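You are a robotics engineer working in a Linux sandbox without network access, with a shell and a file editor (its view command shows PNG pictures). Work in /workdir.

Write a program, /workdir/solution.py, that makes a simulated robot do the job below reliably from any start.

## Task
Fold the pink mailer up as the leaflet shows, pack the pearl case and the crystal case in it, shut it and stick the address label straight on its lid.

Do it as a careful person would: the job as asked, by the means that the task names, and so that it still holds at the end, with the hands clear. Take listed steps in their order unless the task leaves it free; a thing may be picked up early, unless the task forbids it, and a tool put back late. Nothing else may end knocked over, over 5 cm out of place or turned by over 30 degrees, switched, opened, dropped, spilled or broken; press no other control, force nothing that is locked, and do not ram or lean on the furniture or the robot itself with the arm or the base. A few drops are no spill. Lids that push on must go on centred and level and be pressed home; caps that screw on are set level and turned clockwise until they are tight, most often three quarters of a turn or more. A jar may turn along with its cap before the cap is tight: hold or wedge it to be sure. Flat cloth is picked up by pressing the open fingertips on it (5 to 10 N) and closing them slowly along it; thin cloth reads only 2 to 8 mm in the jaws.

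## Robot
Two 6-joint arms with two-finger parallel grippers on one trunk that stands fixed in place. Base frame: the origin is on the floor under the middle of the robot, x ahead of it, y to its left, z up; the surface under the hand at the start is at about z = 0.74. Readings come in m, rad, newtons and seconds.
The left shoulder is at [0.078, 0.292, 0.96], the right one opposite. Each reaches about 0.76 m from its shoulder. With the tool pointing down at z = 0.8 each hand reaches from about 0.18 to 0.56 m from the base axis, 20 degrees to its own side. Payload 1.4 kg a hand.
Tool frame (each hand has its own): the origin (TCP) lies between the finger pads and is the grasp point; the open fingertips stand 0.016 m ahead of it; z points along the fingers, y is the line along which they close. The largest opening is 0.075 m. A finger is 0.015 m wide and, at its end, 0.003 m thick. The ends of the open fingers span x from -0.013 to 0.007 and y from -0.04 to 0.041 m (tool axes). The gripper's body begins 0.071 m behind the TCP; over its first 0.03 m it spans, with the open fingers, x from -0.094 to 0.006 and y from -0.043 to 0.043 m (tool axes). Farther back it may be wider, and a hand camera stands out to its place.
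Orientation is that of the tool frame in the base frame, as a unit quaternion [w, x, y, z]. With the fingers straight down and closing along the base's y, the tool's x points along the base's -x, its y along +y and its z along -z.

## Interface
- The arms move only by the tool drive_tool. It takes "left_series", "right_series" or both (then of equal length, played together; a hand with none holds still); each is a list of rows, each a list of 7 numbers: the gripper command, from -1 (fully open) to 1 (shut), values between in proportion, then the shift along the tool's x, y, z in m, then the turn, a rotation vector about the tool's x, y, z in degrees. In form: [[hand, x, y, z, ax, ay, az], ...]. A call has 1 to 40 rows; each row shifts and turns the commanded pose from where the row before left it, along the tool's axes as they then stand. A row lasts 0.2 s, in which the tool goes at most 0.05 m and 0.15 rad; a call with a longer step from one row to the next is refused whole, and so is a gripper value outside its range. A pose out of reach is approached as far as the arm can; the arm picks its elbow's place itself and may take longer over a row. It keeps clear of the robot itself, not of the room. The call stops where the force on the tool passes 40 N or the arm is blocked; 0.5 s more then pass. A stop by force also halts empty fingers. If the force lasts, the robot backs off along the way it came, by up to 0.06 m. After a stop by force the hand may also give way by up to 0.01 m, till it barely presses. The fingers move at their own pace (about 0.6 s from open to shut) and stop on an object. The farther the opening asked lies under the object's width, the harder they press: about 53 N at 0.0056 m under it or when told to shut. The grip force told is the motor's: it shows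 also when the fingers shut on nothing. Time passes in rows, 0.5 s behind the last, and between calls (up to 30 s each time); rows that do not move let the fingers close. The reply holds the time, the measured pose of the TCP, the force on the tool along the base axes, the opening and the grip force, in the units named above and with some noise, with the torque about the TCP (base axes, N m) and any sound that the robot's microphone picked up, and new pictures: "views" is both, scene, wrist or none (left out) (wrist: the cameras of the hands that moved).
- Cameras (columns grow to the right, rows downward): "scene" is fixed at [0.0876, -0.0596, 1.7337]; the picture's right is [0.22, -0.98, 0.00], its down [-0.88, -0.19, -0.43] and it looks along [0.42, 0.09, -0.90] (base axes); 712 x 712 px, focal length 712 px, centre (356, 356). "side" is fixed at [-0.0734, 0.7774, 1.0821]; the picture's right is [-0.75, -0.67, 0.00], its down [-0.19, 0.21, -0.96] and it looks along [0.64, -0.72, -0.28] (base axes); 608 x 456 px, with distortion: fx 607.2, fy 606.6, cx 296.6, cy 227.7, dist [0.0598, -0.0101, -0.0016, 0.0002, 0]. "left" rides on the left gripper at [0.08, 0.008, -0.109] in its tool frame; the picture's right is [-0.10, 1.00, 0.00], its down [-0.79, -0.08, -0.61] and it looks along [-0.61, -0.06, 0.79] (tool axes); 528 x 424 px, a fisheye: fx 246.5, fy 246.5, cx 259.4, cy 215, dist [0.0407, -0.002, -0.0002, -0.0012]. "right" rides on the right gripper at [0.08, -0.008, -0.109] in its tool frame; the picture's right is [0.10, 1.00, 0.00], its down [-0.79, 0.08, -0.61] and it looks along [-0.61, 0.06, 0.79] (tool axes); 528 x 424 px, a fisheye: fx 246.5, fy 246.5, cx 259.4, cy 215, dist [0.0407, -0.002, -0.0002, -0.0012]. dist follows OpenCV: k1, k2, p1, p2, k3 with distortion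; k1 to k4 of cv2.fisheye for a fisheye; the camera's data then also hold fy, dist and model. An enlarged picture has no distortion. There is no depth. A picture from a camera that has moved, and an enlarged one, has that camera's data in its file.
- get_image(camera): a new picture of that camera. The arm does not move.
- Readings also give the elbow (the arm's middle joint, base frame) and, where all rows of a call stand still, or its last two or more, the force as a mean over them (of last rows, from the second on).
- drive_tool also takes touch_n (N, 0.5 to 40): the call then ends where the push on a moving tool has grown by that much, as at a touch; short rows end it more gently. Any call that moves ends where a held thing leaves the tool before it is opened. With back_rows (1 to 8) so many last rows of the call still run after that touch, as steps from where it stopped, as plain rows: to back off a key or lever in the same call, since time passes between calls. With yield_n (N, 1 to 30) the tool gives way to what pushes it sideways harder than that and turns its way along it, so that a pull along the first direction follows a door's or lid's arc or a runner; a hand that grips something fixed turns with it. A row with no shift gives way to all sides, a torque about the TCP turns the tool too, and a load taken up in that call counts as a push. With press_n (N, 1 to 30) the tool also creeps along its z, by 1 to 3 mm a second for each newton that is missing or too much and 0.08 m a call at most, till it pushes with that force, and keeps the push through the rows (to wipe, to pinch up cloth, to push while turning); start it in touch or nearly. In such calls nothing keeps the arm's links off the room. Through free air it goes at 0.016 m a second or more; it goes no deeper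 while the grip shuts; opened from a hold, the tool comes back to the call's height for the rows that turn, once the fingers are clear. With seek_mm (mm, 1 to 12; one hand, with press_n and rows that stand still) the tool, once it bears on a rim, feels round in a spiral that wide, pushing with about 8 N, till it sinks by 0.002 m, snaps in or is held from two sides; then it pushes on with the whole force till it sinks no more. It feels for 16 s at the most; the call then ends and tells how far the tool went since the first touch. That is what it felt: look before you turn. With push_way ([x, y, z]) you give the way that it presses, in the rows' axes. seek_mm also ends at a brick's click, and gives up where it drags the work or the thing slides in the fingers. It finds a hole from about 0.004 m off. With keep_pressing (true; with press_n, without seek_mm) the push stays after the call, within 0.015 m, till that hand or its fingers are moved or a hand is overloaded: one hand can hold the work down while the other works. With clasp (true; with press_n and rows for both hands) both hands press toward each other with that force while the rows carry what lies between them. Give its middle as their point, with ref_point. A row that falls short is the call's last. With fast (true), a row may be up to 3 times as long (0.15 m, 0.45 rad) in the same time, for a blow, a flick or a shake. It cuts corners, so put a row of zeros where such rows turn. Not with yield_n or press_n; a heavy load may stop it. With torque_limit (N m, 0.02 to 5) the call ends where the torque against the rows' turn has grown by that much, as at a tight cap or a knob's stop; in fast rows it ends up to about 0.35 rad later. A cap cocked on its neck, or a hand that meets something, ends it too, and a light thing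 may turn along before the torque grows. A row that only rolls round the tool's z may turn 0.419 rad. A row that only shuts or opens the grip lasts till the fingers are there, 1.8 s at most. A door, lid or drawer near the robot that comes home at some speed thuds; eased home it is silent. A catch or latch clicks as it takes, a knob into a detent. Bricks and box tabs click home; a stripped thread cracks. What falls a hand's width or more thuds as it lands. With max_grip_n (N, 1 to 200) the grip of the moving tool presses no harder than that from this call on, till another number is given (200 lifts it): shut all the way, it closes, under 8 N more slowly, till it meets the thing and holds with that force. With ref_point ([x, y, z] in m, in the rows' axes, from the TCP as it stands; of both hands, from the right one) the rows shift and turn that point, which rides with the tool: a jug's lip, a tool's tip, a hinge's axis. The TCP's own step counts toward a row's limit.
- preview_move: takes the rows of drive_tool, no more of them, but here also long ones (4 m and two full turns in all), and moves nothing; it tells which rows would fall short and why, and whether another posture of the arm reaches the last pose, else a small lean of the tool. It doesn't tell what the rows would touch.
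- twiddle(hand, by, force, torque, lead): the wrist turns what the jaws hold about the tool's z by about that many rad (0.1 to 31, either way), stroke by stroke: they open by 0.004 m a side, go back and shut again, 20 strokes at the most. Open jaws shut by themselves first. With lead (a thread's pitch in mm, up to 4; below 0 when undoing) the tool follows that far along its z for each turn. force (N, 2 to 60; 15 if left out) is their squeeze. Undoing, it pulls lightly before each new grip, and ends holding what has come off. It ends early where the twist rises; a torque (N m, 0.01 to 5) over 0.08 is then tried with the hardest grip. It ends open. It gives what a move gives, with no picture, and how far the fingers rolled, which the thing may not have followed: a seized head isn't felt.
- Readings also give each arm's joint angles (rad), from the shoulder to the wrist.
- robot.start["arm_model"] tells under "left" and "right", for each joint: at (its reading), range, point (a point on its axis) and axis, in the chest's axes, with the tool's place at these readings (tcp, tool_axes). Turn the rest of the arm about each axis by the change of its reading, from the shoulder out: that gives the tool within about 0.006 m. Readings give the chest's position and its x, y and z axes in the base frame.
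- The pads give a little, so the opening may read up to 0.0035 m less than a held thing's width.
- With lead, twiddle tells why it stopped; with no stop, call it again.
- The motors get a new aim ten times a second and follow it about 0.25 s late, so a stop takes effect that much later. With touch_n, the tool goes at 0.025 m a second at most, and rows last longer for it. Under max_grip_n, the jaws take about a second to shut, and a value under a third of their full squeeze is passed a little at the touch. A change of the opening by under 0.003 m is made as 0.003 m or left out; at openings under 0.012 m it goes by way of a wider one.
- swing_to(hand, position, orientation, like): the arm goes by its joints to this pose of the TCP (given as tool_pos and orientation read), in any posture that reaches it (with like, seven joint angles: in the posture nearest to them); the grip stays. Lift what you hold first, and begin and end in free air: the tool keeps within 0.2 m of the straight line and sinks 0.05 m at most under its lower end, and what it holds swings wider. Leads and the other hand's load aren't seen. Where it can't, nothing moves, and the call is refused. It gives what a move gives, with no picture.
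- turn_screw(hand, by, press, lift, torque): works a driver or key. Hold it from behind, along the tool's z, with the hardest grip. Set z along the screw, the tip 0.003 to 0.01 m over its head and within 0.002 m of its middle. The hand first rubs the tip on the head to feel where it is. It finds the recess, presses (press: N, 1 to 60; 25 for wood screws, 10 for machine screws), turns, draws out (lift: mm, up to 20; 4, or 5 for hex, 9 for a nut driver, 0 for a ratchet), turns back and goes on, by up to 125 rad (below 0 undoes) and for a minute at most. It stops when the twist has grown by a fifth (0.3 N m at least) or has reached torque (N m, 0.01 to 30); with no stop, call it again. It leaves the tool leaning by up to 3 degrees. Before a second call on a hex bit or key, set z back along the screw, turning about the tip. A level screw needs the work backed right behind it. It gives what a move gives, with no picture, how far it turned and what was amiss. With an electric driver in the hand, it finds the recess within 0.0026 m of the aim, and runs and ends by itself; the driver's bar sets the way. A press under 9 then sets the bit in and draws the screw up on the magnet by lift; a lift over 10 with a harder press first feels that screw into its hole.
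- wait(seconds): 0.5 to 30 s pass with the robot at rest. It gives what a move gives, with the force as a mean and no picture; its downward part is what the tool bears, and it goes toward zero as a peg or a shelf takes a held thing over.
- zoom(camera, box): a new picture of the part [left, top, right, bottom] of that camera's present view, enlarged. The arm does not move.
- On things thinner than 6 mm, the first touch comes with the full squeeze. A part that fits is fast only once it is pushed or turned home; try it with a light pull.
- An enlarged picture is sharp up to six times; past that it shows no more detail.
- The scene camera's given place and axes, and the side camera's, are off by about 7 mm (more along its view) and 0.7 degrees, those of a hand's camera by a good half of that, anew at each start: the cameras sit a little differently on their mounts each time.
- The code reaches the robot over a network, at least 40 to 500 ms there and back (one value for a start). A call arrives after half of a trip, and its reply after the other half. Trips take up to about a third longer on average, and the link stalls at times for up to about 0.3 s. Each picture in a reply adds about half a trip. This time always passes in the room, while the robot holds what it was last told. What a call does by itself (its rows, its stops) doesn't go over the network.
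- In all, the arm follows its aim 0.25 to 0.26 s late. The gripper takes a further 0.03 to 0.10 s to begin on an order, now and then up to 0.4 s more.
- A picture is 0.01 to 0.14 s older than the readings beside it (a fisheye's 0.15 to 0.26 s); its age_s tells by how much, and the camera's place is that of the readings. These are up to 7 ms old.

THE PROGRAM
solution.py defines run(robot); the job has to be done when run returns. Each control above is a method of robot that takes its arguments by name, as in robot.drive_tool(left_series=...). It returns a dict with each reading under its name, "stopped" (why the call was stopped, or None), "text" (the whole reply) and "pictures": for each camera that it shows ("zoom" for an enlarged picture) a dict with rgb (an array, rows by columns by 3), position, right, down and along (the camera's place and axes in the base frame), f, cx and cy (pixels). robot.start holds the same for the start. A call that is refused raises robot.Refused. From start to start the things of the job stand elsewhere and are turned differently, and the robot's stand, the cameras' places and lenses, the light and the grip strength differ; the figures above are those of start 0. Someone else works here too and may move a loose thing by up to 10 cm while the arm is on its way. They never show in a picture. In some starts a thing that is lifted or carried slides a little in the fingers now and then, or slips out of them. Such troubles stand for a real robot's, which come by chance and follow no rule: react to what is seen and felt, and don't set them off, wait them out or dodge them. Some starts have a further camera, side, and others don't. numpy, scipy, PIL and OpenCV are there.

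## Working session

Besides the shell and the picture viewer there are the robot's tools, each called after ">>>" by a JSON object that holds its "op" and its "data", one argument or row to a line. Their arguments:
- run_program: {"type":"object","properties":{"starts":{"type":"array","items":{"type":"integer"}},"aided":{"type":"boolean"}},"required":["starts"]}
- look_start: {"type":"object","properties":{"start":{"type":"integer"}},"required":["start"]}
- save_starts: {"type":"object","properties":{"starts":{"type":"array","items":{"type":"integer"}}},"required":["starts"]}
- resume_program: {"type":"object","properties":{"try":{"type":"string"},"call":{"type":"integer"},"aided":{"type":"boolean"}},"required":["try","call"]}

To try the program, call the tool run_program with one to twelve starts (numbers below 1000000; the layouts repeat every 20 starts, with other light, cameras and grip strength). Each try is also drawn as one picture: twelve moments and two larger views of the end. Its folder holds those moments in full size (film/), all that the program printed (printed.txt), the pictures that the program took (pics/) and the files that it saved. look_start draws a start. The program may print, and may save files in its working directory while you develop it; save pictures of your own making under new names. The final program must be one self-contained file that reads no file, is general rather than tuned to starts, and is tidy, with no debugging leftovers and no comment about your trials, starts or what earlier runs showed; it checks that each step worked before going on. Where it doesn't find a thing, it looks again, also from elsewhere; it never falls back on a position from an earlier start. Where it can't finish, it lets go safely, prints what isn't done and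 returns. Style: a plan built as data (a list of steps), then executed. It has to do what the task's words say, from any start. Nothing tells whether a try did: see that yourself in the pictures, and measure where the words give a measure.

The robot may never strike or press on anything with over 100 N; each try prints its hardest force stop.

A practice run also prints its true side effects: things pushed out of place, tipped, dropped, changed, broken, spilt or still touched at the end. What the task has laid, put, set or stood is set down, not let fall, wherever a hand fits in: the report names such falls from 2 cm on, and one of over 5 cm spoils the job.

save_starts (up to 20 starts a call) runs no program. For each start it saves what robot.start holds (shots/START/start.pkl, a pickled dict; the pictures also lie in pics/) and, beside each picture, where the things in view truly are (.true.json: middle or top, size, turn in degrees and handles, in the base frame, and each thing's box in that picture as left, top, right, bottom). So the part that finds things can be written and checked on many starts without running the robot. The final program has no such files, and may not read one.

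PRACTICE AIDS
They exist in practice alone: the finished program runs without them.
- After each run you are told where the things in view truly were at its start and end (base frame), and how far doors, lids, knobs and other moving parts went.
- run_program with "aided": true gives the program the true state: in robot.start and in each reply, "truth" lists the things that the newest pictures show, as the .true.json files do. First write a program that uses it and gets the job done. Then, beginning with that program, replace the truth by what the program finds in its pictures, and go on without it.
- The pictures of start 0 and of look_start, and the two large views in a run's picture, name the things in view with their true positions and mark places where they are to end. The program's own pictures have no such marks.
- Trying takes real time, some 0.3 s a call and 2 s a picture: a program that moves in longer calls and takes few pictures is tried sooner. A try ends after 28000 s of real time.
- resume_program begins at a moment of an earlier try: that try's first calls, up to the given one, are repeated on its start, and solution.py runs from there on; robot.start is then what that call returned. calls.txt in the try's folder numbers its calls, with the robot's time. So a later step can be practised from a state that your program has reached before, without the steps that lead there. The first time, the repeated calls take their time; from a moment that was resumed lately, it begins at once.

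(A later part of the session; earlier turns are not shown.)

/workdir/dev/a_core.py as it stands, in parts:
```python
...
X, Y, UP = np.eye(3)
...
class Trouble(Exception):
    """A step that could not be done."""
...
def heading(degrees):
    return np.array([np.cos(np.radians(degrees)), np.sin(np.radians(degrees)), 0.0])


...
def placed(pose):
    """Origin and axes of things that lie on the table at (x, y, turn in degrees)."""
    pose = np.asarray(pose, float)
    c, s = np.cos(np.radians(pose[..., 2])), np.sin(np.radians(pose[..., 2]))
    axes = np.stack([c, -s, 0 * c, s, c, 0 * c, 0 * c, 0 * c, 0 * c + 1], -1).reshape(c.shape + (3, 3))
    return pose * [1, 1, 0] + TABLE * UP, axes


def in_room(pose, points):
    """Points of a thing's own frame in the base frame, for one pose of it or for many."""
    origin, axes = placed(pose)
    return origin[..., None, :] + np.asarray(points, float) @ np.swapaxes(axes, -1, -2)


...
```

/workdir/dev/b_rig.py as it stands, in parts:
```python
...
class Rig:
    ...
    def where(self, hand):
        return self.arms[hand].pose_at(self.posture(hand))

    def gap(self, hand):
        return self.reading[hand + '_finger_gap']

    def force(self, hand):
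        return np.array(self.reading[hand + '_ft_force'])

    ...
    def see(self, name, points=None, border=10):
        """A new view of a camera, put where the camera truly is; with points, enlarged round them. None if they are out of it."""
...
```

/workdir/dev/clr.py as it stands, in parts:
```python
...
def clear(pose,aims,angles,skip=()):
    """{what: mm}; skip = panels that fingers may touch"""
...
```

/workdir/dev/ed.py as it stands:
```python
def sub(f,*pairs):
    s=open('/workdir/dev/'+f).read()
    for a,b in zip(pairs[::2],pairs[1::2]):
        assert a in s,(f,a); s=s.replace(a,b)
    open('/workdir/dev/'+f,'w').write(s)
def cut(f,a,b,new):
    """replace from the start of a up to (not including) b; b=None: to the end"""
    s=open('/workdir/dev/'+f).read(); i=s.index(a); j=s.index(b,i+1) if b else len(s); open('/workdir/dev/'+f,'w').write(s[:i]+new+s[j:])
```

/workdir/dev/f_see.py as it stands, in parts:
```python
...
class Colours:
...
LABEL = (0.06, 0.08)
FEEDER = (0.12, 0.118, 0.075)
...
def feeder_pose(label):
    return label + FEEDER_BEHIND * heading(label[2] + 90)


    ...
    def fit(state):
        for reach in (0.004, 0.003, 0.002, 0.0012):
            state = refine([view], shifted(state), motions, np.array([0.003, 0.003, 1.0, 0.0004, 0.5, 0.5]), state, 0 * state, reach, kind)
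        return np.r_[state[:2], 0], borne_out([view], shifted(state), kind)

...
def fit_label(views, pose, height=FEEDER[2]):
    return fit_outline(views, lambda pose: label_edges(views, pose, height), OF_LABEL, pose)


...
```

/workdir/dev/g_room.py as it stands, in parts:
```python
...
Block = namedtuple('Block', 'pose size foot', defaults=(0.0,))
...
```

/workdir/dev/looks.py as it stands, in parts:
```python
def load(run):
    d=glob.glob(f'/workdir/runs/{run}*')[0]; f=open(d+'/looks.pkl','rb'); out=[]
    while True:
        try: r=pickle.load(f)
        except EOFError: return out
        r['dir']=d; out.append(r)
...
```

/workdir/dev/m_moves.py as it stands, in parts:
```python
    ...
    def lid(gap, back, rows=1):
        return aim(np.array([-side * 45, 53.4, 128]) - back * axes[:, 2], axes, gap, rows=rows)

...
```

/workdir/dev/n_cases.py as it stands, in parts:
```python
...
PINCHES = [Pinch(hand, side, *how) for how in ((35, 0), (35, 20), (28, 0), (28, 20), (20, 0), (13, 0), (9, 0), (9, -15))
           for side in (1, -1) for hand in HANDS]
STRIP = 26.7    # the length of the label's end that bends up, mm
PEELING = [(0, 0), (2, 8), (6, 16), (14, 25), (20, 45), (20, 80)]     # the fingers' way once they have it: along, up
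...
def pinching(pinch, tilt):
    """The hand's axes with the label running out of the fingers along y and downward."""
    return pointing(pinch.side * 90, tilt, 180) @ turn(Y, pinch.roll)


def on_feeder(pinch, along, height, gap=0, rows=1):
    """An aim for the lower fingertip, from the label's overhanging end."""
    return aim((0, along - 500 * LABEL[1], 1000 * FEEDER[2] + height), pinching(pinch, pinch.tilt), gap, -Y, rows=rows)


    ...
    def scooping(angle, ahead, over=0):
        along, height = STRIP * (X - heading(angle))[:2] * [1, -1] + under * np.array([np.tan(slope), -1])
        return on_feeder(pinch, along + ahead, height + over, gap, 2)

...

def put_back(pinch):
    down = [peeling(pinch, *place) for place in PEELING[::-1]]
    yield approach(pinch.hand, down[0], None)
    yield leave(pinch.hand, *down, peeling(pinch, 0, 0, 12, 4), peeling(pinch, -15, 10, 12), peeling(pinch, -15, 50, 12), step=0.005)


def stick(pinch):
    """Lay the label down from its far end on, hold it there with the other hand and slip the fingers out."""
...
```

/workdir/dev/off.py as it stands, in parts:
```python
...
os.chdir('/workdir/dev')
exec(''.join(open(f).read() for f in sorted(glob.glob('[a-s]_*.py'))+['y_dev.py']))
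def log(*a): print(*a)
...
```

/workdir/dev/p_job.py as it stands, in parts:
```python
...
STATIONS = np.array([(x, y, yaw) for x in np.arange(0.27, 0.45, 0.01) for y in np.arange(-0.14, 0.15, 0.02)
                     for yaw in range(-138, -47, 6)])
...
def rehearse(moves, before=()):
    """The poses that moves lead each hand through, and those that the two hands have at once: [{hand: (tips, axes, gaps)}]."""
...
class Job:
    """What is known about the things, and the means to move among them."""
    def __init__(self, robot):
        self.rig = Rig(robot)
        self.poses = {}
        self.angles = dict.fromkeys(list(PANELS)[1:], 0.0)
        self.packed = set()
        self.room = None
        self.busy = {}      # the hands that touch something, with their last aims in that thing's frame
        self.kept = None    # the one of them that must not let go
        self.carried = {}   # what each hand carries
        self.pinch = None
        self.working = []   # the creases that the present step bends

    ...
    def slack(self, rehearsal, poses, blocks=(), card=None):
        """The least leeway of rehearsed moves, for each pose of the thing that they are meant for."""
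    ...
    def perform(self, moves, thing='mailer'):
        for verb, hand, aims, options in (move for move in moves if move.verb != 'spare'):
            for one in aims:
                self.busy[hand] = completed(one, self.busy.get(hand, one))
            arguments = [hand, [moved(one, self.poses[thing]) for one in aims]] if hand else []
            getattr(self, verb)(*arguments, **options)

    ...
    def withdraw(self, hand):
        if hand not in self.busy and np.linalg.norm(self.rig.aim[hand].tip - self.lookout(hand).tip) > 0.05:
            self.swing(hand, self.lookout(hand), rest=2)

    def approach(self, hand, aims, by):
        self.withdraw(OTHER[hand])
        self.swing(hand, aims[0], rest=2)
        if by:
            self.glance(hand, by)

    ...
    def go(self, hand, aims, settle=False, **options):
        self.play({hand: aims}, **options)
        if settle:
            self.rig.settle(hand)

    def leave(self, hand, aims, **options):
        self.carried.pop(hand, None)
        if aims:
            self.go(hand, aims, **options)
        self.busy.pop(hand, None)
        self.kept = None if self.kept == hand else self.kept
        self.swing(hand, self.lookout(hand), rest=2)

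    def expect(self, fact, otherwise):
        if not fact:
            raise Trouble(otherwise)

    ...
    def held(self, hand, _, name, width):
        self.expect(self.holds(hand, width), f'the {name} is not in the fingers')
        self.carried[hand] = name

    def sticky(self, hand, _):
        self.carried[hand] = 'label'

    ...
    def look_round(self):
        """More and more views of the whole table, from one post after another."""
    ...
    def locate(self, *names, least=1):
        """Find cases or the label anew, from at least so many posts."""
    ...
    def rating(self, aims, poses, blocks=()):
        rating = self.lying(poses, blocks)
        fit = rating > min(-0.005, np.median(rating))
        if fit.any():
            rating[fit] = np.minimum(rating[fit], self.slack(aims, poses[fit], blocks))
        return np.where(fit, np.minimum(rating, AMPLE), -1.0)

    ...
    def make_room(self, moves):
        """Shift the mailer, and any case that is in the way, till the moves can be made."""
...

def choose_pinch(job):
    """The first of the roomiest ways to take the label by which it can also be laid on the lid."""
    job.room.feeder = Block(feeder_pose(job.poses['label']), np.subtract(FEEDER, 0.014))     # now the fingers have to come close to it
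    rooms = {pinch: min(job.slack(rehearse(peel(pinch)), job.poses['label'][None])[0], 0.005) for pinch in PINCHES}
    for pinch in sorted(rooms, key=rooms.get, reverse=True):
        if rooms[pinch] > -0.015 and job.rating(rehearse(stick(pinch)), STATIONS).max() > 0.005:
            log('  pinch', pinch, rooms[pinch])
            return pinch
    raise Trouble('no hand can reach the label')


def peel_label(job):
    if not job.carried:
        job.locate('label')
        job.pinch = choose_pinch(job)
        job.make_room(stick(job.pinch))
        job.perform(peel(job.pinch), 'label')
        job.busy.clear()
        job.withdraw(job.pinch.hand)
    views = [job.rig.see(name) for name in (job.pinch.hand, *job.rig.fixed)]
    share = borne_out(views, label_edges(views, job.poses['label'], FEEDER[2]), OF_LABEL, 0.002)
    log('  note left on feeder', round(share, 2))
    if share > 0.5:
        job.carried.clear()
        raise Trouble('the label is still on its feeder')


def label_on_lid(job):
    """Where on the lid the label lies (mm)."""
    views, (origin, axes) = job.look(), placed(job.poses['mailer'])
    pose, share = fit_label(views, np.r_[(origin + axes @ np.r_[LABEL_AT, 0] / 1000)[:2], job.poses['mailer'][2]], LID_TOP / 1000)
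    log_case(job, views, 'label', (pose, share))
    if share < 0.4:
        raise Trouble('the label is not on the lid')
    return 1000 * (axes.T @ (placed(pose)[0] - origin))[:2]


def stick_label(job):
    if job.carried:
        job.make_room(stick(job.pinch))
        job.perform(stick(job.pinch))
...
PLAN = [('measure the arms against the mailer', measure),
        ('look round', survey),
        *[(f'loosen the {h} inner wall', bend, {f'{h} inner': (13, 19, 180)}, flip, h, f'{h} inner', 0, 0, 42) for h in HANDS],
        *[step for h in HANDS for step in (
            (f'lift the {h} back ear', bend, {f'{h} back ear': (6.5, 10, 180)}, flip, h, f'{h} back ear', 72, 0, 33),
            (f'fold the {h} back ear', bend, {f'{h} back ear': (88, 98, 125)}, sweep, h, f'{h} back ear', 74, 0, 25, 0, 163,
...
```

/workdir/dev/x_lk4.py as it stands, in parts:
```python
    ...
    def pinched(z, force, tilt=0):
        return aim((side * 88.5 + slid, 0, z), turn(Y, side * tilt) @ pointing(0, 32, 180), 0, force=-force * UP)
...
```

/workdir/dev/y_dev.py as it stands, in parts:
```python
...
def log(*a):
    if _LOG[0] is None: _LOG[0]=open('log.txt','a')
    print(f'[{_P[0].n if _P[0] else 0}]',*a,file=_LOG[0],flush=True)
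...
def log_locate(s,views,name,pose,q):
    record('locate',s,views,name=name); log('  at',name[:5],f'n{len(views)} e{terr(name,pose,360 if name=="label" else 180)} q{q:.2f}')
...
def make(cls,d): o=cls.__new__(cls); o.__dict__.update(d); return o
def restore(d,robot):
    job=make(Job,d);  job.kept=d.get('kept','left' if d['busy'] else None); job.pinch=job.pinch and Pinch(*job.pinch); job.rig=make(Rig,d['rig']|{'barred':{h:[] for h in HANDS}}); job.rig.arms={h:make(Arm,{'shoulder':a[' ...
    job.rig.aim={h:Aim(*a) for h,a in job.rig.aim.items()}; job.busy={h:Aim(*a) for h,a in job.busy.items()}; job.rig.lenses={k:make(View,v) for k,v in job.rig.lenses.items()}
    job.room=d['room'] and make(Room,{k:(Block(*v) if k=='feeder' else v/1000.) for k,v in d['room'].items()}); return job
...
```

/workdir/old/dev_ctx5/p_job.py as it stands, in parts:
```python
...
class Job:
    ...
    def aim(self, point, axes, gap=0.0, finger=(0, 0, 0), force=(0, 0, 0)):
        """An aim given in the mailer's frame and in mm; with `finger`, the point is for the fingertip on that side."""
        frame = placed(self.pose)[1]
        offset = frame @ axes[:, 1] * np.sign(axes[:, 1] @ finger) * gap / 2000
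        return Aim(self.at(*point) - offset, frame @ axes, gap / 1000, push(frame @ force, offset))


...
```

>>> {"op": "resume_program", "data": {
  "try": "083_start30",
  "call": 69,
  "aided": true
}}

```text
start 30: the program ran to its end; ended at 118 s after 21 calls; force stops 0; side effects: parcel label is still touched; picture: runs/108_start30/film.png
truly, at the start (base frame, m): pink mailer middle [0.218, -0.041, 0.741], turned -108.0 degrees; pearl case middle [0.41, 0.276, 0.748], turned -79.0 degrees; pink mailer inside top [0.222, -0.042, 0.742], turned -108.0 degrees; crystal case middle [0.423, 0.144, 0.748], turned 33.0 degrees; address label middle [0.294, -0.4, 0.815], turned -73.0 degrees; pink mailer right lid wing middle [0.338, -0.187, 0.741], turned to 0.0 degrees (shut 90.0, open 0.0); pink mailer left inner wall middle [0.273, 0.13, 0.741], turned to 0.0 degrees (shut 90.0, open 0.0); pink mailer left wall top middle [0.264, 0.102, 0.741], turned to 0.0 degrees (shut 90.0, open 0.0); pink mailer left outer wall middle [0.254, 0.073, 0.741], turned to -0.0 degrees (shut 90.0, open 0.0); pink mailer right back ear middle [0.258, -0.171, 0.741], turned to 0.0 degrees (shut 90.0, open 0.0); pink mailer left back ear middle [0.326, 0.042, 0.741], turned to 0.0 degrees (shut 90.0, open 0.0); pink mailer lid middle [0.368, -0.089, 0.741], turned to -0.0 degrees (shut 90.0, open 0.0); pink mailer tuck flap middle [0.439, -0.112, 0.741], turned to -0.0 degrees (shut 90.0, open 0.0); pink mailer back wall middle [0.294, -0.065, 0.741], turned to -0.0 degrees (shut 90.0, open 0.0); pink mailer left front ear middle [0.178, 0.09, 0.741], turned to -0.0 degrees (shut 90.0, open 0.0); pink mailer left lid wing middle [0.4, 0.008, 0.741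], turned to 0.0 degrees (shut 90.0, open 0.0)
truly, at the end (base frame, m): pink mailer middle [0.218, -0.041, 0.741], turned -108.0 degrees; pearl case middle [0.41, 0.276, 0.748], turned -79.0 degrees; pink mailer inside top [0.222, -0.042, 0.742], turned -108.0 degrees; crystal case middle [0.423, 0.144, 0.748], turned 33.0 degrees; address label middle [0.3, -0.399, 0.877], turned -73.0 degrees; label feeder middle [0.335, -0.388, 0.777], turned -73.0 degrees; pink mailer left inner wall middle [0.273, 0.13, 0.741], turned to 0.0 degrees (shut 90.0, open 0.0); pink mailer left wall top middle [0.264, 0.102, 0.741], turned to 0.0 degrees (shut 90.0, open 0.0); pink mailer left outer wall middle [0.254, 0.073, 0.741], turned to -0.0 degrees (shut 90.0, open 0.0); pink mailer left back ear middle [0.326, 0.042, 0.741], turned to 0.0 degrees (shut 90.0, open 0.0); pink mailer left front ear middle [0.178, 0.09, 0.741], turned to -0.0 degrees (shut 90.0, open 0.0); pink mailer right lid wing middle [0.338, -0.187, 0.741], turned to 0.0 degrees (shut 90.0, open 0.0); pink mailer right inner wall middle [0.163, -0.211, 0.741], turned to 0.0 degrees (shut 90.0, open 0.0); pink mailer right back ear middle [0.258, -0.171, 0.741], turned to 0.0 degrees (shut 90.0, open 0.0); pink mailer left lid wing middle [0.4, 0.008, 0.741], turned to 0.0 degrees (shut 90.0, open 0.0); pink mailer right wall top middle [0.172, -0.183, 0.741], turned to 0.0 degrees (shut 90.0, open 0.0)
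truly, parts that move: pink mailer right lid wing turns from 90 (shut) to 0 (open) degrees: 0 at the start, 0 to 0 on the way, 0 at the end; pink mailer left inner wall turns from 90 (shut) to 0 (open) degrees: 0 at the start, 0 to 0 on the way, 0 at the end; pink mailer left wall top turns from 90 (shut) to 0 (open) degrees: 0 at the start, 0 to 0 on the way, 0 at the end; pink mailer left outer wall turns from 90 (shut) to 0 (open) degrees: -0 at the start, -0 to -0 on the way, -0 at the end; pink mailer right back ear turns from 90 (shut) to 0 (open) degrees: 0 at the start, 0 to 0 on the way, 0 at the end; pink mailer left back ear turns from 90 (shut) to 0 (open) degrees: 0 at the start, 0 to 0 on the way, 0 at the end; pink mailer lid turns from 90 (shut) to 0 (open) degrees: -0 at the start, -0 to -0 on the way, -0 at the end; pink mailer tuck flap turns from 90 (shut) to 0 (open) degrees: -0 at the start, -0 to -0 on the way, -0 at the end
```

```bash
cd /workdir/dev; grep -v "   \. " /workdir/runs/108_start30/log.txt | cut -c1-200; grep -h "pinch P\| in label\|in addre" /workdir/runs/101_*/log.txt | cut -c1-150
```

```text
[69] === step 2 peel cpu 0
[74]   at label n4 e-2,3,-0.1 q0.89
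[74]   pinch Pinch(hand='right', side=-1, tilt=35, roll=20) 0.005
[77]   gR 1.5,-1.8,0.0 q0.83
[82]    label [ 2.9  0.8 75. ] -73.0 0 tips [  0.3 -35.7  71.5] dist 36.7
[84]    label [ 2.9  0.8 75. ] -73.0 0 tips [  0.7 -19.6  71.3] dist 20.8
[86]    label [ 3.2  1.7 81. ] -73.0 0 tips [  0.9 -15.2  81.5] dist 17.1
[88]    label [ 3.4  5.9 86. ] -73.0 0 tips [  0.7 -20.6  81.7] dist 27.0
[90]    label [  3.7   6.8 137. ] -73.0 58 tips [  0.6  -5.2 155.5] dist 22.3
[90] END OK
[662]   pinch Pinch(hand='right', side=1, tilt=9, roll=0) 0.005
[707]   in label 20,-3,-1.1 e0,-0,0.0 q0.94
[711]   in label 20,-3,-1.1 e0,-0,0.0 q0.94
[746]   in label 20,-2,-1.1 e-0,1,0.2 q0.95
[650]   pinch Pinch(hand='right', side=1, tilt=9, roll=-15) -0.009804221673018431
[690]   pinch Pinch(hand='right', side=-1, tilt=35, roll=20) 0.005
[743]   pinch Pinch(hand='right', side=-1, tilt=35, roll=20) 0.005
[783]   pinch Pinch(hand='right', side=-1, tilt=35, roll=20) 0.005
[823]   pinch Pinch(hand='right', side=-1, tilt=35, roll=20) 0.005
[855]   pinch Pinch(hand='right', side=-1, tilt=35, roll=20) 0.005
[718]   pinch Pinch(hand='right', side=-1, tilt=35, roll=20) 0.005
[762]   in label 19,1,0.1 e-4,-2,0.4 q0.94
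[766]   in label 18,1,0.1 e-4,-2,0.4 q0.94
[790]   in label 19,2,0.2 e-3,-1,0.7 q0.94
[864]   pinch Pinch(hand='right', side=-1, tilt=35, roll=0) 0.005
[920]   in label 23,1,-0.3 e-2,-0,-0.1 q0.93
[924]   in label 23,1,-0.3 e-2,-0,-0.1 q0.93
[948]   in label 22,1,-0.4 e-1,-0,-0.0 q0.90
[784]   pinch Pinch(hand='right', side=-1, tilt=35, roll=0) 0.005
[828]   in label 23,1,0.0 e-2,0,0.5 q0.87
[832]   in label 23,1,-0.0 e-2,0,0.5 q0.87
[856]   in label 23,1,0.1 e-2,-0,0.5 q0.90
```

```bash
cd /workdir/dev; sed -n 368,396p f_see.py; grep -n "^FEEDER\|^LABEL\|def heading\|def placed\|def in_room\|def stance" -A3 a_core.py | head -50; cat g_room.py | sed -n 30,76p
```

```text
    """The highest places of a map that lie apart from each other."""
    tops = (chart >= cv2.dilate(chart, np.ones((13, 13), np.uint8))) & (chart > least)
    return GRID[tops][np.argsort(-chart[tops])[:count], :2]


def case_edges(views, name, pose, card):
    """For each view, as much of a case's outline as the card in this state leaves to be seen."""
    outlines, panels = block_edges(views, pose, CASES[name], CARD / 2), folded(card)
    shown = [unhidden(view, *panels, 1000 * edges.points, 0) for view, edges in zip(views, outlines)]
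    return [Edges(*(column[free] for column in edges)) for edges, free in zip(outlines, shown)]


def find_case(views, name, card):
    """Where a case lies, and how well the views bear that out."""
    def patches(hue):       # of a case's size, with none of the hue round them
        return np.maximum(density(views, hue, 0.011, 0.05) - 2 * density(views, hue, 0.011, 0.12), 0)

    chart = sum((1 if case == name else -1) * patches(hue) for case, hue in HUES.items()) * ramp(density(views, 'ground', 0, 0.15), 0.3, 1)
    spots = summits(chart, 3, max(0.4 * chart.max(), 0.08))
    fits = [fit_outline(views, lambda pose: case_edges(views, name, pose, card), OF_BLOCK, np.r_[spot, angle])
            for spot in spots for angle in range(0, 180, 20)]
    return max(fits, key=lambda fit: fit[1], default=(None, 0))


def fit_label(views, pose, height=FEEDER[2]):
    return fit_outline(views, lambda pose: label_edges(views, pose, height), OF_LABEL, pose)


def find_label(views):
53:def heading(degrees):
54-    return np.array([np.cos(np.radians(degrees)), np.sin(np.radians(degrees)), 0.0])
55-
56-
--
61:def stance(body, tilt=0.0, lean=0.0):
62-    """Fingers down with the gripper's body toward `body`, then its back end tilted toward `lean`."""
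63-    return turn(heading(lean + 90), tilt) @ turn(UP, body) @ DOWN
64-
--
66:def placed(pose):
67-    """Origin and axes of things that lie on the table at (x, y, turn in degrees)."""
68-    pose = np.asarray(pose, float)
69-    c, s = np.cos(np.radians(pose[..., 2])), np.sin(np.radians(pose[..., 2]))
--
74:def in_room(pose, points):
75-    """Points of a thing's own frame in the base frame, for one pose of it or for many."""
76-    origin, axes = placed(pose)
77-    return origin[..., None, :] + np.asarray(points, float) @ np.swapaxes(axes, -1, -2)
        balls.append(np.concatenate([hull(tips, axes, gaps), np.stack([joint, wrist, wrist + 0.07 * motor], -2)], -2))
    radii = np.r_[BALLS, 0.038, 0.036, 0.036]
    gaps = np.linalg.norm(balls[0][..., None, :] - balls[1][..., None, :, :], axis=-1) - radii[:, None] - radii
    return np.nan_to_num(gaps, nan=1.0).min((-1, -2))


def from_blocks(blocks, points):
    """How far points are from the nearest of these upright blocks; negative inside."""
    least = np.full(points.shape[:-1], 1.0)
    for pose, size, foot in blocks:
        origin, axes = placed(pose)
        out = np.abs((points - origin) @ axes - (foot + size[2] / 2) * UP) - np.array(size) / 2
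        least = np.minimum(least, np.linalg.norm(np.maximum(out, 0), axis=-1) + np.minimum(out.max(-1), 0))
    return least


def depth_in(mask):
    """How far each cell of the map lies inside the mask; negative outside."""
    return (distance_transform_edt(mask) - distance_transform_edt(~mask)) * CELL


def on_map(chart, points):
    return map_coordinates(chart, np.moveaxis(points[..., :2] - GRID[0, 0, :2], -1, 0) / CELL, order=1, mode='nearest')


def disc(radius):
    return cv2.getStructuringElement(cv2.MORPH_ELLIPSE, (2 * int(radius / CELL) + 1,) * 2)


class Room:
    """A map of the bare table top, and the things on it that must not be touched."""

    def __init__(self, views, mailer, feeder):
        self.feeder = feeder
        bare = np.any([view.from_above(view.colours.wood) > 0.5 for view in views], 0).astype(np.uint8)
        bare = cv2.morphologyEx(bare, cv2.MORPH_OPEN, disc(0.005))
        corners = (in_room(mailer, np.c_[OUTLINE, 0 * OUTLINE[:, 0]]) - GRID[0, 0])[:, 1::-1] / CELL
        blank = cv2.fillPoly(np.zeros_like(bare), [corners.round().astype(np.int32)], 1)
        _, parts = cv2.connectedComponents(bare | cv2.dilate(blank, disc(0.005)) | (from_blocks([feeder], GRID) < 0.02))
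        top = cv2.morphologyEx((parts == parts[blank > 0][0]).astype(np.uint8), cv2.MORPH_CLOSE, disc(0.045)) > 0
        self.top = depth_in(top)
        self.open = depth_in(top | (GRID[..., 0] < 0.3))

    def clearance(self, points):
        """How far points are from the feeder, from the robot's body and from whatever else stands on the table."""
        footing = points - LEAN_BACK * (points[..., 2:] - TABLE) * unit(points * [1, 1, 0])
        return np.minimum(from_blocks(BEAM + [self.feeder], points), np.maximum(on_map(self.open, points), on_map(self.open, footing)))
```

```bash
cd /workdir/dev; sed -n 1,52p a_core.py; grep -n "def feeder_pose" -A12 f_see.py; grep -n "def fit_outline" -A32 f_see.py
```

```text
"""Fold the pink mailer, pack the two cases in it, shut it and label it."""
import re
from collections import namedtuple
from functools import cached_property
from itertools import chain, permutations, product

import cv2
import numpy as np
from scipy.ndimage import distance_transform_edt, map_coordinates
from scipy.optimize import least_squares
from scipy.spatial import ConvexHull, cKDTree
from scipy.spatial.transform import Rotation

HANDS = ('left', 'right')
OTHER = {'left': 'right', 'right': 'left'}
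SIGN = {'left': 1, 'right': -1}             # each hand's side along the base's y
SIDE = {'left': -1, 'right': 1}             # and along the mailer's x
TABLE = 0.74
X, Y, UP = np.eye(3)
DOWN = np.diag([-1.0, 1.0, -1.0])
TIP = np.array([0.001, 0.0, 0.016])         # middle of the fingers' ends, tool frame
OPENING = 0.075
GIVE = (0.025, 0.021, 0.059, 0.122)         # sag of shoulder, elbow and wrist joints, rad per m of the hand's overhang
SLUMP, PITCH = np.array([0.001, 0.0, -0.0022]), -0.014      # how far the shoulders lie and lean from where they are read
NEUTRAL = np.array([0.35, 0.3, 0.82])       # where the left arm's joint offsets leave its hand's place as read
SERVO = 1 / np.array([300, 300, 300, 16, 16, 10])                   # how far a joint's reading gives, rad per N m
FLEX = np.array([0.0017, 0.0017, 0.004, 0.0085, 0.0137, 0.0137])    # and how far it gives unread


class Trouble(Exception):
    """A step that could not be done."""


# ---------------------------------------------------------------- small geometry

def rot(vector):
    return cv2.Rodrigues(np.asarray(vector, float))[0]


def rotvec(matrix):
    return Rotation.from_matrix(matrix).as_rotvec()


def turn(axis, degrees):
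    return rot(np.radians(degrees) * np.asarray(axis, float))


def unit(vector):
    vector = np.asarray(vector, float)
    return vector / (np.linalg.norm(vector, axis=-1, keepdims=True) + 1e-12)


322:def feeder_pose(label):
323-    return label + FEEDER_BEHIND * heading(label[2] + 90)
324-
325-
326-def borne_out(views, edges, kind, slack=0.0008):
327-    shares = support(views, edges, kind, slack)
328-    return shares.sum() / (len(shares) + 15)
329-
330-
331-def fit_outline(views, outline, kind, pose):
332-    """The pose near the given one at which `outline(pose)` fits the views, and the share of it that they bear out."""
333-    def motions(edges):
334-        return sliding(edges.points, pose)
331:def fit_outline(views, outline, kind, pose):
332-    """The pose near the given one at which `outline(pose)` fits the views, and the share of it that they bear out."""
333-    def motions(edges):
334-        return sliding(edges.points, pose)
335-
336-    pose = pose + vote(views, outline(pose), motions, NUDGES * [1, 1, 2.5], kind)
337-    for reach in (0.003, 0.002, 0.001):
338-        pose = refine(views, outline(pose), motions, np.array([0.01, 0.01, 8]), pose, pose, reach, kind)
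339-    return pose, borne_out(views, outline(pose), kind)
340-
341-
342-def seeming_shift(view, edges, kind, pivot):
343-    """How far aside from where they are expected one view shows these edges, at the pivot, and the share that it then bears out."""
344-    def shifted(state):
345-        return [edges._replace(points=pivot + (edges.points - pivot) @ rot(np.radians(state[[4, 5, 2]])).T + state[[0, 1, 3]])]
346-
347-    def motions(seen):
348-        about_x, about_y, about_z = (turned_about(seen.points, pivot, axis) for axis in np.eye(3))
349-        return np.stack(np.broadcast_arrays(X, Y, about_z, UP, about_x, about_y), 1)
350-
351-    def fit(state):
352-        for reach in (0.004, 0.003, 0.002, 0.0012):
353-            state = refine([view], shifted(state), motions, np.array([0.003, 0.003, 1.0, 0.0004, 0.5, 0.5]), state, 0 * state, reach, kind)
354-        return np.r_[state[:2], 0], borne_out([view], shifted(state), kind)
355-
356-    view.doubt = 0.0
357-    fits = fit(np.zeros(6)), fit(np.r_[vote([view], [edges], motions, NUDGES, kind), 0, 0, 0])
358-    return max(fits, key=lambda one: one[1] - 5 * np.linalg.norm(one[0]))
359-
360-
361-def density(views, hue, height, width):
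362-    """A map of how much of a colour the views show round each place at this height."""
363-    cells = 2 * int(width / CELL / 2) + 1
```

```bash
cd /workdir/dev; python3 - <<'E'
import sys; sys.path.insert(0,'/workdir/dev')
from ed import *
cut('n_cases.py','def on_feeder(','def put_back(','''def scooping(pinch, share, ahead=0, over=0, gap=None, rows=1):
    """An aim for the lower fingertip under the label's overhanging end, which it has lifted by this share of the way."""
    slope, angle = np.radians(pinch.tilt), share * (33 - 0.23 * pinch.tilt)     # a label that is bent farther slips away
    widest = min(17 / np.sin(slope), 75)
    under = min(widest * np.sin(slope) - 2.5, 12)
    along, height = STRIP * (X - heading(angle))[:2] * [1, -1] + under * np.array([np.tan(slope), -1]) + (ahead, over)
    return aim((0, along - 500 * LABEL[1], 1000 * FEEDER[2] + height), pinching(pinch, pinch.tilt), widest if gap is None else gap, -Y, rows=rows)


def peeling(pinch, along, height, gap=0, rows=1):
    """An aim from where the end is pinched."""
    return scooping(pinch, 1, 2.5 + along, 1.5 + height, gap, rows)


def peel(pinch):
    """Scoop up the end that overhangs the feeder, pinch it and draw the label off."""
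    def slowly(*aims, rest=2, **options):
        return go(pinch.hand, *aims, step=0.005, rest=rest, **options)

    back, gaps = 1 - pinch.tilt / 2, np.arange(0, 1000 * scooping(pinch, 0).gap - 3, 3.1)[::-1]
    yield approach(pinch.hand, scooping(pinch, 0, back, 45), 'label')
    yield go(pinch.hand, scooping(pinch, 0, back), rest=1, settle=True)
    yield slowly(scooping(pinch, 0, rows=2))
    yield sticky(pinch.hand)
    yield slowly(*[scooping(pinch, share, min(2 + 4 * share, 3), rows=2) for share in np.linspace(0.14, 1, 6)])
    yield slowly(peeling(pinch, 0, 0, gaps[0]), settle=True)
    yield slowly(*[peeling(pinch, 0, 0, gap) for gap in gaps[1:]], rest=4, max_grip_n=30)
    yield held(pinch.hand, 'label', 0)
    yield slowly(*[peeling(pinch, *place) for place in PEELING])


def draw_out(pinch, back):
    """Slide a label that has slipped back on its feeder out again under the fingertips."""
    def at(along, height, force=0, rows=1):
        return aim((0, 8 + along, 1000 * FEEDER[2] + height), pinching(pinch._replace(roll=0), 0), 30, force=-force * UP, rows=rows)

    yield approach(pinch.hand, at(0, 45), 'label')
    yield go(pinch.hand, at(0, 4), rest=1, settle=True)
    yield go(pinch.hand, at(0, 0, rows=2), at(0, 0, 2), rest=1)
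    yield go(pinch.hand, at(-back, 0, 2), step=0.004, rest=2, settle=False)
    yield leave(pinch.hand, at(-back, 0), at(-back, 45))


''')
cut('p_job.py','def choose_pinch(','def label_on_lid(','''def choose_pinch(job):
    """The first of the roomiest ways to take the label by which it can also be laid on the lid."""
    job.room.feeder = Block(feeder_pose(job.seat), np.subtract(FEEDER, 0.014))     # now the fingers have to come close to it
    rooms = {pinch: min(job.slack(rehearse(peel(pinch)), job.seat[None])[0], 0.005) for pinch in PINCHES}
    for pinch in sorted(rooms, key=rooms.get, reverse=True):
        if rooms[pinch] > -0.015 and job.rating(rehearse(stick(pinch)), STATIONS).max() > 0.005:
            log('  pinch', pinch, rooms[pinch])
            return pinch
    raise Trouble('no hand can reach the label')


def label_on_feeder(job, views):
    """Where the label lies, at its seat or behind it, and how well the views bear that out."""
    way = heading(job.seat[2] + 90)
    return max((fit_label(views, job.seat + back * way) for back in np.arange(0, 0.05, 0.012)), key=lambda fit: fit[1])


def slipped_back(job):
    """Find the label anew. Returns how far (mm) it has slipped back from where its feeder presented it."""
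    for views in job.look_round() if job.seat is not None else ():
        pose, share = label_on_feeder(job, views)
        log_locate(job, views, 'label', pose, share)
        if share > 0.7:
            job.poses['label'] = pose
            return 1000 * (pose - job.seat) @ heading(pose[2] + 90)
    before = job.poses['label']
    job.locate('label')
    found, job.poses['label'] = job.poses['label'], before
    job.expect(np.linalg.norm((found - before)[:2]) < 0.12, 'the label is not on its feeder')
    job.poses['label'] = job.seat = found
    return 0


def peel_label(job):
    if not job.carried:
        for _ in range(4):
            back = slipped_back(job)
            job.pinch = choose_pinch(job)
            log('  note back', back)
            if back < 5:
                break
            job.perform(draw_out(job.pinch, back + 3), 'label')
        else:
            raise Trouble('the label has slipped back on its feeder')
        job.make_room(stick(job.pinch))
        job.perform(peel(job.pinch), 'label')
        job.busy.clear()
        job.withdraw(job.pinch.hand)
    share = label_on_feeder(job, [job.rig.see(name) for name in (job.pinch.hand, *job.rig.fixed)])[1]
    log('  note left on feeder', round(share, 2))
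    if share > 0.5:
        job.carried.clear()
        raise Trouble('the label is still on its feeder')


''')
sub('p_job.py',"        self.pinch = None\n","        self.seat = None    # where the feeder presented the label\n        self.pinch = None\n")
sub('y_dev.py',"job=make(Job,d); ","job=make(Job,{'seat':None}|d); ")
E
cat > x_peel2.py <<'E'

def shots(job,hand='right'):
    job.rig.see('scene',in_room(job.poses['label'],[(x,y,0.075+z) for x in(-.05,.05) for y in(-.07,.04) for z in (-0.01,0.09)]),8)
    t=_P[0].T.get('address label'); o,a=placed(job.poses['label']); p,R=job.rig.where(hand); g=job.rig.gap(hand)
    log('   label',(a.T@(np.array(t['centre'])-o)*1000).round(1),t['yaw'],t.get('tilt'),'tips',*[(a.T@(p+s*g/2*R[:,1]-o)*1000).round(1) for s in(-1,1)],'dist',round(1000*np.linalg.norm(p-t['centre']),1),'F',job.rig.force(hand))
_perform=Job.perform
def perform2(s,moves,thing='mailer'):
    for m in moves:
        _perform(s,[m],thing)
        if m.verb=='go' and thing=='label': shots(s,m.hand)
Job.perform=perform2
Job.make_room=lambda s,m:None
def peel_test(job):
    if SEAT and job.seat is None: job.seat=np.array(SEAT)
    peel_label(job)
SEAT=None
PLAN[2:]=[('peel',peel_test)]
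TRIES=3
E
python3 - <<'E'
import pickle
d=pickle.load(open('/workdir/runs/107_start22/ck_03.pkl','rb')); print(d[0]['poses'],d[0]['carried'],d[0]['busy'].keys(),d[2])
E
```

```text
{'mailer': array([ 2.76412972e-01, -1.47462118e-01, -1.57946968e+02]), 'crystal case': array([5.62588734e-01, 1.00268002e-01, 1.62487971e+02]), 'label': array([ 1.40347879e-01, -5.17663736e-01,  1.93467992e+02]), 'pearl case': array([ 0.34919327,  0.0657413 , 23.19509859])} {'right': 'label'} dict_keys(['right']) 92
```

```bash
cd /workdir/dev; cat > x_p3.py <<'E'

def peel_test3(job):
    if job.seat is None:
        job.seat=job.poses['label']; job.busy.clear(); job.withdraw('right')
    peel_label(job)
PLAN[3:]=[('peel',peel_test3)]
E
./bld -r 107_start22 3 x_peel2.py x_p3.py
```

```text
resume: try 107_start22 call 92
built 162347
```

>>> {"op": "resume_program", "data": {
  "try": "107_start22",
  "call": 92,
  "aided": true
}}

```text
start 22: the program ran to its end; ended at 354 s after 156 calls; force stops 0; side effects: none; picture: runs/109_start22/film.png
truly, at the start (base frame, m): pink mailer middle [0.278, -0.149, 0.741], turned -158.0 degrees; pearl case middle [0.35, 0.066, 0.748], turned -157.0 degrees; pink mailer inside top [0.279, -0.153, 0.742], turned -158.0 degrees; crystal case middle [0.565, 0.102, 0.748], turned -16.0 degrees; address label middle [0.141, -0.522, 0.815], turned -166.0 degrees; pink mailer front wall middle [0.248, -0.076, 0.741], turned to 0.0 degrees (shut 90.0, open 0.0); pink mailer left front ear middle [0.352, -0.034, 0.741], turned to -0.0 degrees (shut 90.0, open 0.0); pink mailer left outer wall middle [0.388, -0.104, 0.741], turned to -0.0 degrees (shut 90.0, open 0.0); pink mailer right front ear middle [0.145, -0.119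, 0.741], turned to -0.0 degrees (shut 90.0, open 0.0); pink mailer left wall top middle [0.416, -0.092, 0.741], turned to 0.0 degrees (shut 90.0, open 0.0); pink mailer left inner wall middle [0.444, -0.081, 0.741], turned to 0.0 degrees (shut 90.0, open 0.0); pink mailer back wall middle [0.308, -0.223, 0.741], turned to -0.0 degrees (shut 90.0, open 0.0); pink mailer lid middle [0.337, -0.295, 0.741], turned to -0.0 degrees (shut 90.0, open 0.0); pink mailer right outer wall middle [0.167, -0.194, 0.741], turned to -0.0 degrees (shut 90.0, open 0.0); pink mailer right lid wing middle [0.243, -0.335, 0.741], turned to 0.0 degrees (shut 90.0, open 0.0); pink mailer right back ear middle [0.204, -0.263, 0.741], turned to 0.0 degrees (shut 90.0, open 0.0)
truly, at the end (base frame, m): pink mailer middle [0.278, -0.149, 0.741], turned -158.0 degrees; pearl case middle [0.35, 0.066, 0.748], turned -157.0 degrees; pink mailer inside top [0.279, -0.153, 0.742], turned -158.0 degrees; crystal case middle [0.565, 0.102, 0.748], turned -16.0 degrees; address label middle [0.146, -0.546, 0.815], turned -169.0 degrees; pink mailer tuck flap middle [0.366, -0.364, 0.741], turned to -0.0 degrees (shut 90.0, open 0.0); pink mailer lid middle [0.337, -0.295, 0.741], turned to -0.0 degrees (shut 90.0, open 0.0); pink mailer left lid wing middle [0.432, -0.257, 0.741], turned to 0.0 degrees (shut 90.0, open 0.0); pink mailer right lid wing middle [0.243, -0.335, 0.741], turned to 0.0 degrees (shut 90.0, open 0.0); pink mailer back wall middle [0.308, -0.223, 0.741], turned to -0.0 degrees (shut 90.0, open 0.0); leaflet middle [0.64, -0.322, 0.873], turned -130.0 degrees; pink mailer left back ear middle [0.411, -0.179, 0.741], turned to 0.0 degrees (shut 90.0, open 0.0); pink mailer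 left front ear middle [0.352, -0.034, 0.741], turned to -0.0 degrees (shut 90.0, open 0.0); pink mailer right back ear middle [0.204, -0.263, 0.741], turned to 0.0 degrees (shut 90.0, open 0.0); pink mailer front wall middle [0.248, -0.076, 0.741], turned to 0.0 degrees (shut 90.0, open 0.0); pink mailer left outer wall middle [0.388, -0.104, 0.741], turned to -0.0 degrees (shut 90.0, open 0.0)
truly, parts that move: pink mailer front wall turns from 90 (shut) to 0 (open) degrees: 0 at the start, 0 to 0 on the way, 0 at the end; pink mailer left front ear turns from 90 (shut) to 0 (open) degrees: -0 at the start, -0 to -0 on the way, -0 at the end; pink mailer left outer wall turns from 90 (shut) to 0 (open) degrees: -0 at the start, -0 to -0 on the way, -0 at the end; pink mailer right front ear turns from 90 (shut) to 0 (open) degrees: -0 at the start, -0 to -0 on the way, -0 at the end; pink mailer left wall top turns from 90 (shut) to 0 (open) degrees: 0 at the start, 0 to 0 on the way, 0 at the end; pink mailer left inner wall turns from 90 (shut) to 0 (open) degrees: 0 at the start, 0 to 0 on the way, 0 at the end; pink mailer back wall turns from 90 (shut) to 0 (open) degrees: -0 at the start, -0 to -0 on the way, -0 at the end; pink mailer lid turns from 90 (shut) to 0 (open) degrees: -0 at the start, -0 to -0 on the way, -0 at the end
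```

```bash
cd /workdir/dev; grep -v "   \. " /workdir/runs/109_start22/log.txt | cut -c1-200
```

```text
[92] === step 3 peel cpu 0
[96]   note left on feeder 0.91
[96]   TROUBLE the label is still on its feeder
[100]   look 276,-147,-158 d0,0,-0 e-2,2,0.1 q0.85 
[105]   at label n4 e-0,5,0.7 q0.91
[105]   pinch Pinch(hand='right', side=1, tilt=9, roll=0) 0.005
[105]   note back 23.971420819018284
[108]   gR 1.4,5.5,0.0 q0.82
[113]    label [ 0.5  4.9 75. ] -169.0 0 tips [-0.1 24.1 78.2] [-0.1 -5.8 78.1] dist 5.3 F [ 0.2 -0.5  0.4]
[115]    label [ 0.5  4.9 75. ] -169.0 0 tips [-0.1 23.6 73.7] [-0.1 -6.3 73.8] dist 4.0 F [0.8 0.1 8.2]
[117]    label [ 0.5  4.9 75. ] -169.0 0 tips [-1.1 11.4 75.4] [ -0.7 -18.4  73.9] dist 8.5 F [ 1.1 -3.9  2.2]
[124]   at label n4 e-0,5,0.3 q0.91
[124]   pinch Pinch(hand='right', side=1, tilt=9, roll=0) 0.005
[124]   note back 23.94364931684839
[127]   gR 1.9,5.3,0.0 q0.82
[132]    label [ 0.7  5.  75. ] -169.0 0 tips [ 0.  23.5 78.3] [-0.  -6.3 78.2] dist 4.9 F [ 0.7  0.3 -0.8]
[134]    label [ 0.7  5.  75. ] -169.0 0 tips [-0.6 22.3 73.6] [-0.8 -7.5 73.7] dist 3.1 F [-0.2  1.3  3.5]
[136]    label [ 0.7  5.  75. ] -169.0 0 tips [-0.4 -1.9 74.6] [ -0.4 -31.7  74.5] dist 21.8 F [-0.2 -0.7 -0.3]
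[143]   at label n4 e-0,5,0.3 q0.91
[143]   pinch Pinch(hand='right', side=1, tilt=9, roll=0) 0.005
[143]   note back 23.949029001097454
[146]   gR 2.2,5.5,0.0 q0.82
[151]    label [ 0.7  4.9 75. ] -169.0 0 tips [-0.5 23.2 80. ] [-0.6 -6.7 79.9] dist 6.1 F [ 0.1 -1.   0.6]
[153]    label [ 0.7  4.9 75. ] -169.0 0 tips [-0.7 21.5 74.5] [-0.9 -8.4 74.6] dist 2.2 F [-0.1  0.3  0.1]
[155]    label [ 0.7  4.9 75. ] -169.0 0 tips [-0.4 -3.  74.2] [ -0.5 -32.9  74.2] dist 22.9 F [ 0.1 -1.7  0.5]
[162]   at label n4 e-0,5,0.4 q0.91
[162]   pinch Pinch(hand='right', side=1, tilt=9, roll=0) 0.005
[162]   note back 23.940736516450617
[165]   gR 1.9,5.8,0.0 q0.82
[169]    label [ 0.7  5.  75. ] -169.0 0 tips [ 0.3 22.9 78.4] [ 0.1 -6.7 78.4] dist 4.7 F [ 1.1 -0.3 -0.1]
[171]    label [ 0.7  5.  75. ] -169.0 0 tips [-0.8 21.5 73.7] [-0.9 -8.1 73.7] dist 2.6 F [ 0.1 -0.3  6. ]
[173]    label [ 0.7  5.  75. ] -169.0 0 tips [-1.9  2.3 74.8] [ -1.8 -27.3  74. ] dist 17.6 F [ 1.  -2.1  0.8]
[175]   TROUBLE the label has slipped back on its feeder
[179]   look 276,-147,-158 d-0,0,0 e-2,2,0.1 q0.84 
[184]   at label n4 e-0,5,0.3 q0.91
[184]   pinch Pinch(hand='right', side=1, tilt=9, roll=0) 0.005
[184]   note back 23.940303966047484
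[187]   gR 2.3,5.4,0.0 q0.82
[190]    label [ 0.7  5.  75. ] -169.0 0 tips [-0.1 22.6 78.9] [-0.1 -7.3 79. ] dist 4.8 F [-0.7  0.2  0.6]
[192]    label [ 0.7  5.  75. ] -169.0 0 tips [ 0.4 21.8 74. ] [ 0.4 -8.1 74.1] dist 2.1 F [ 1.2 -0.7  1.2]
[194]    label [ 0.7  5.  75. ] -169.0 0 tips [-0.4 -3.1 74. ] [ -0.3 -33.   74. ] dist 23.0 F [ 0.2 -1.7  1. ]
[201]   at label n4 e-0,5,0.3 q0.91
[201]   pinch Pinch(hand='right', side=1, tilt=9, roll=0) 0.005
[201]   note back 23.939846869308646
[204]   gR 1.5,5.5,0.0 q0.82
[207]    label [ 0.6  5.  75. ] -169.0 0 tips [ 0.5 22.7 79.2] [ 0.6 -6.9 79.1] dist 5.1 F [ 0.1  0.3 -0.4]
[209]    label [ 0.6  5.  75. ] -169.0 0 tips [-0.4 22.4 73.7] [-0.3 -7.2 73.8] dist 3.1 F [-0.4  1.1  1.8]
[211]    label [ 0.6  5.  75. ] -169.0 0 tips [-2.  10.1 75.2] [ -1.5 -19.2  73.9] dist 9.8 F [ 0.5 -3.3  3.6]
[218]   at label n4 e-0,5,0.4 q0.91
[218]   pinch Pinch(hand='right', side=1, tilt=9, roll=0) 0.005
[218]   note back 23.936320761515788
[221]   gR 1.7,5.5,0.0 q0.82
[225]    label [ 0.6  5.  75. ] -169.0 0 tips [-0.5 22.7 78.9] [-0.4 -7.2 78.8] dist 4.9 F [-1.1  0.8 -0.2]
[227]    label [ 0.6  5.  75. ] -169.0 0 tips [-2.6 21.4 75.1] [-2.5 -8.5 75.1] dist 3.6 F [ 0.  -0.7  0.2]
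[229]    label [ 0.6  5.  75. ] -169.0 0 tips [-1.4 -6.1 74.5] [ -1.2 -36.   74.6] dist 26.1 F [ 0.5 -1.4  0.3]
[236]   at label n4 e-0,5,0.4 q0.91
[236]   pinch Pinch(hand='right', side=1, tilt=9, roll=0) 0.005
[236]   note back 23.93972704865746
[239]   gR 2.1,5.6,0.0 q0.82
[242]    label [ 0.6  5.  75. ] -169.0 0 tips [ 0.4 22.5 79.1] [ 0.3 -7.1 79.1] dist 5.0 F [ 0.8 -0.5  0. ]
[244]    label [ 0.6  5.  75. ] -169.0 0 tips [ 0.1 21.1 75.6] [ 0.  -8.5 75.7] dist 1.6 F [0.3 0.1 0.1]
[246]    label [ 0.6  5.  75. ] -169.0 0 tips [ 0.4 -7.  75.7] [  0.4 -36.6  75.9] dist 26.8 F [ 0.9 -0.7  0.4]
[248]   TROUBLE the label has slipped back on its feeder
[248] GIVEN UP
```

```bash
cd /workdir/dev; python3 - <<'E'
import sys; sys.path.insert(0,'/workdir/dev')
from ed import *
cut('n_cases.py','def draw_out(','def put_back(','')
cut('p_job.py','def peel_label(','        job.make_room(stick(job.pinch))','''def peel_label(job):
    if not job.carried:
        job.expect(slipped_back(job) < 12, 'the label has slipped back on its feeder')
        job.pinch = choose_pinch(job)
''')
E
./bld x_peel2.py
```

```text
built 131610
```

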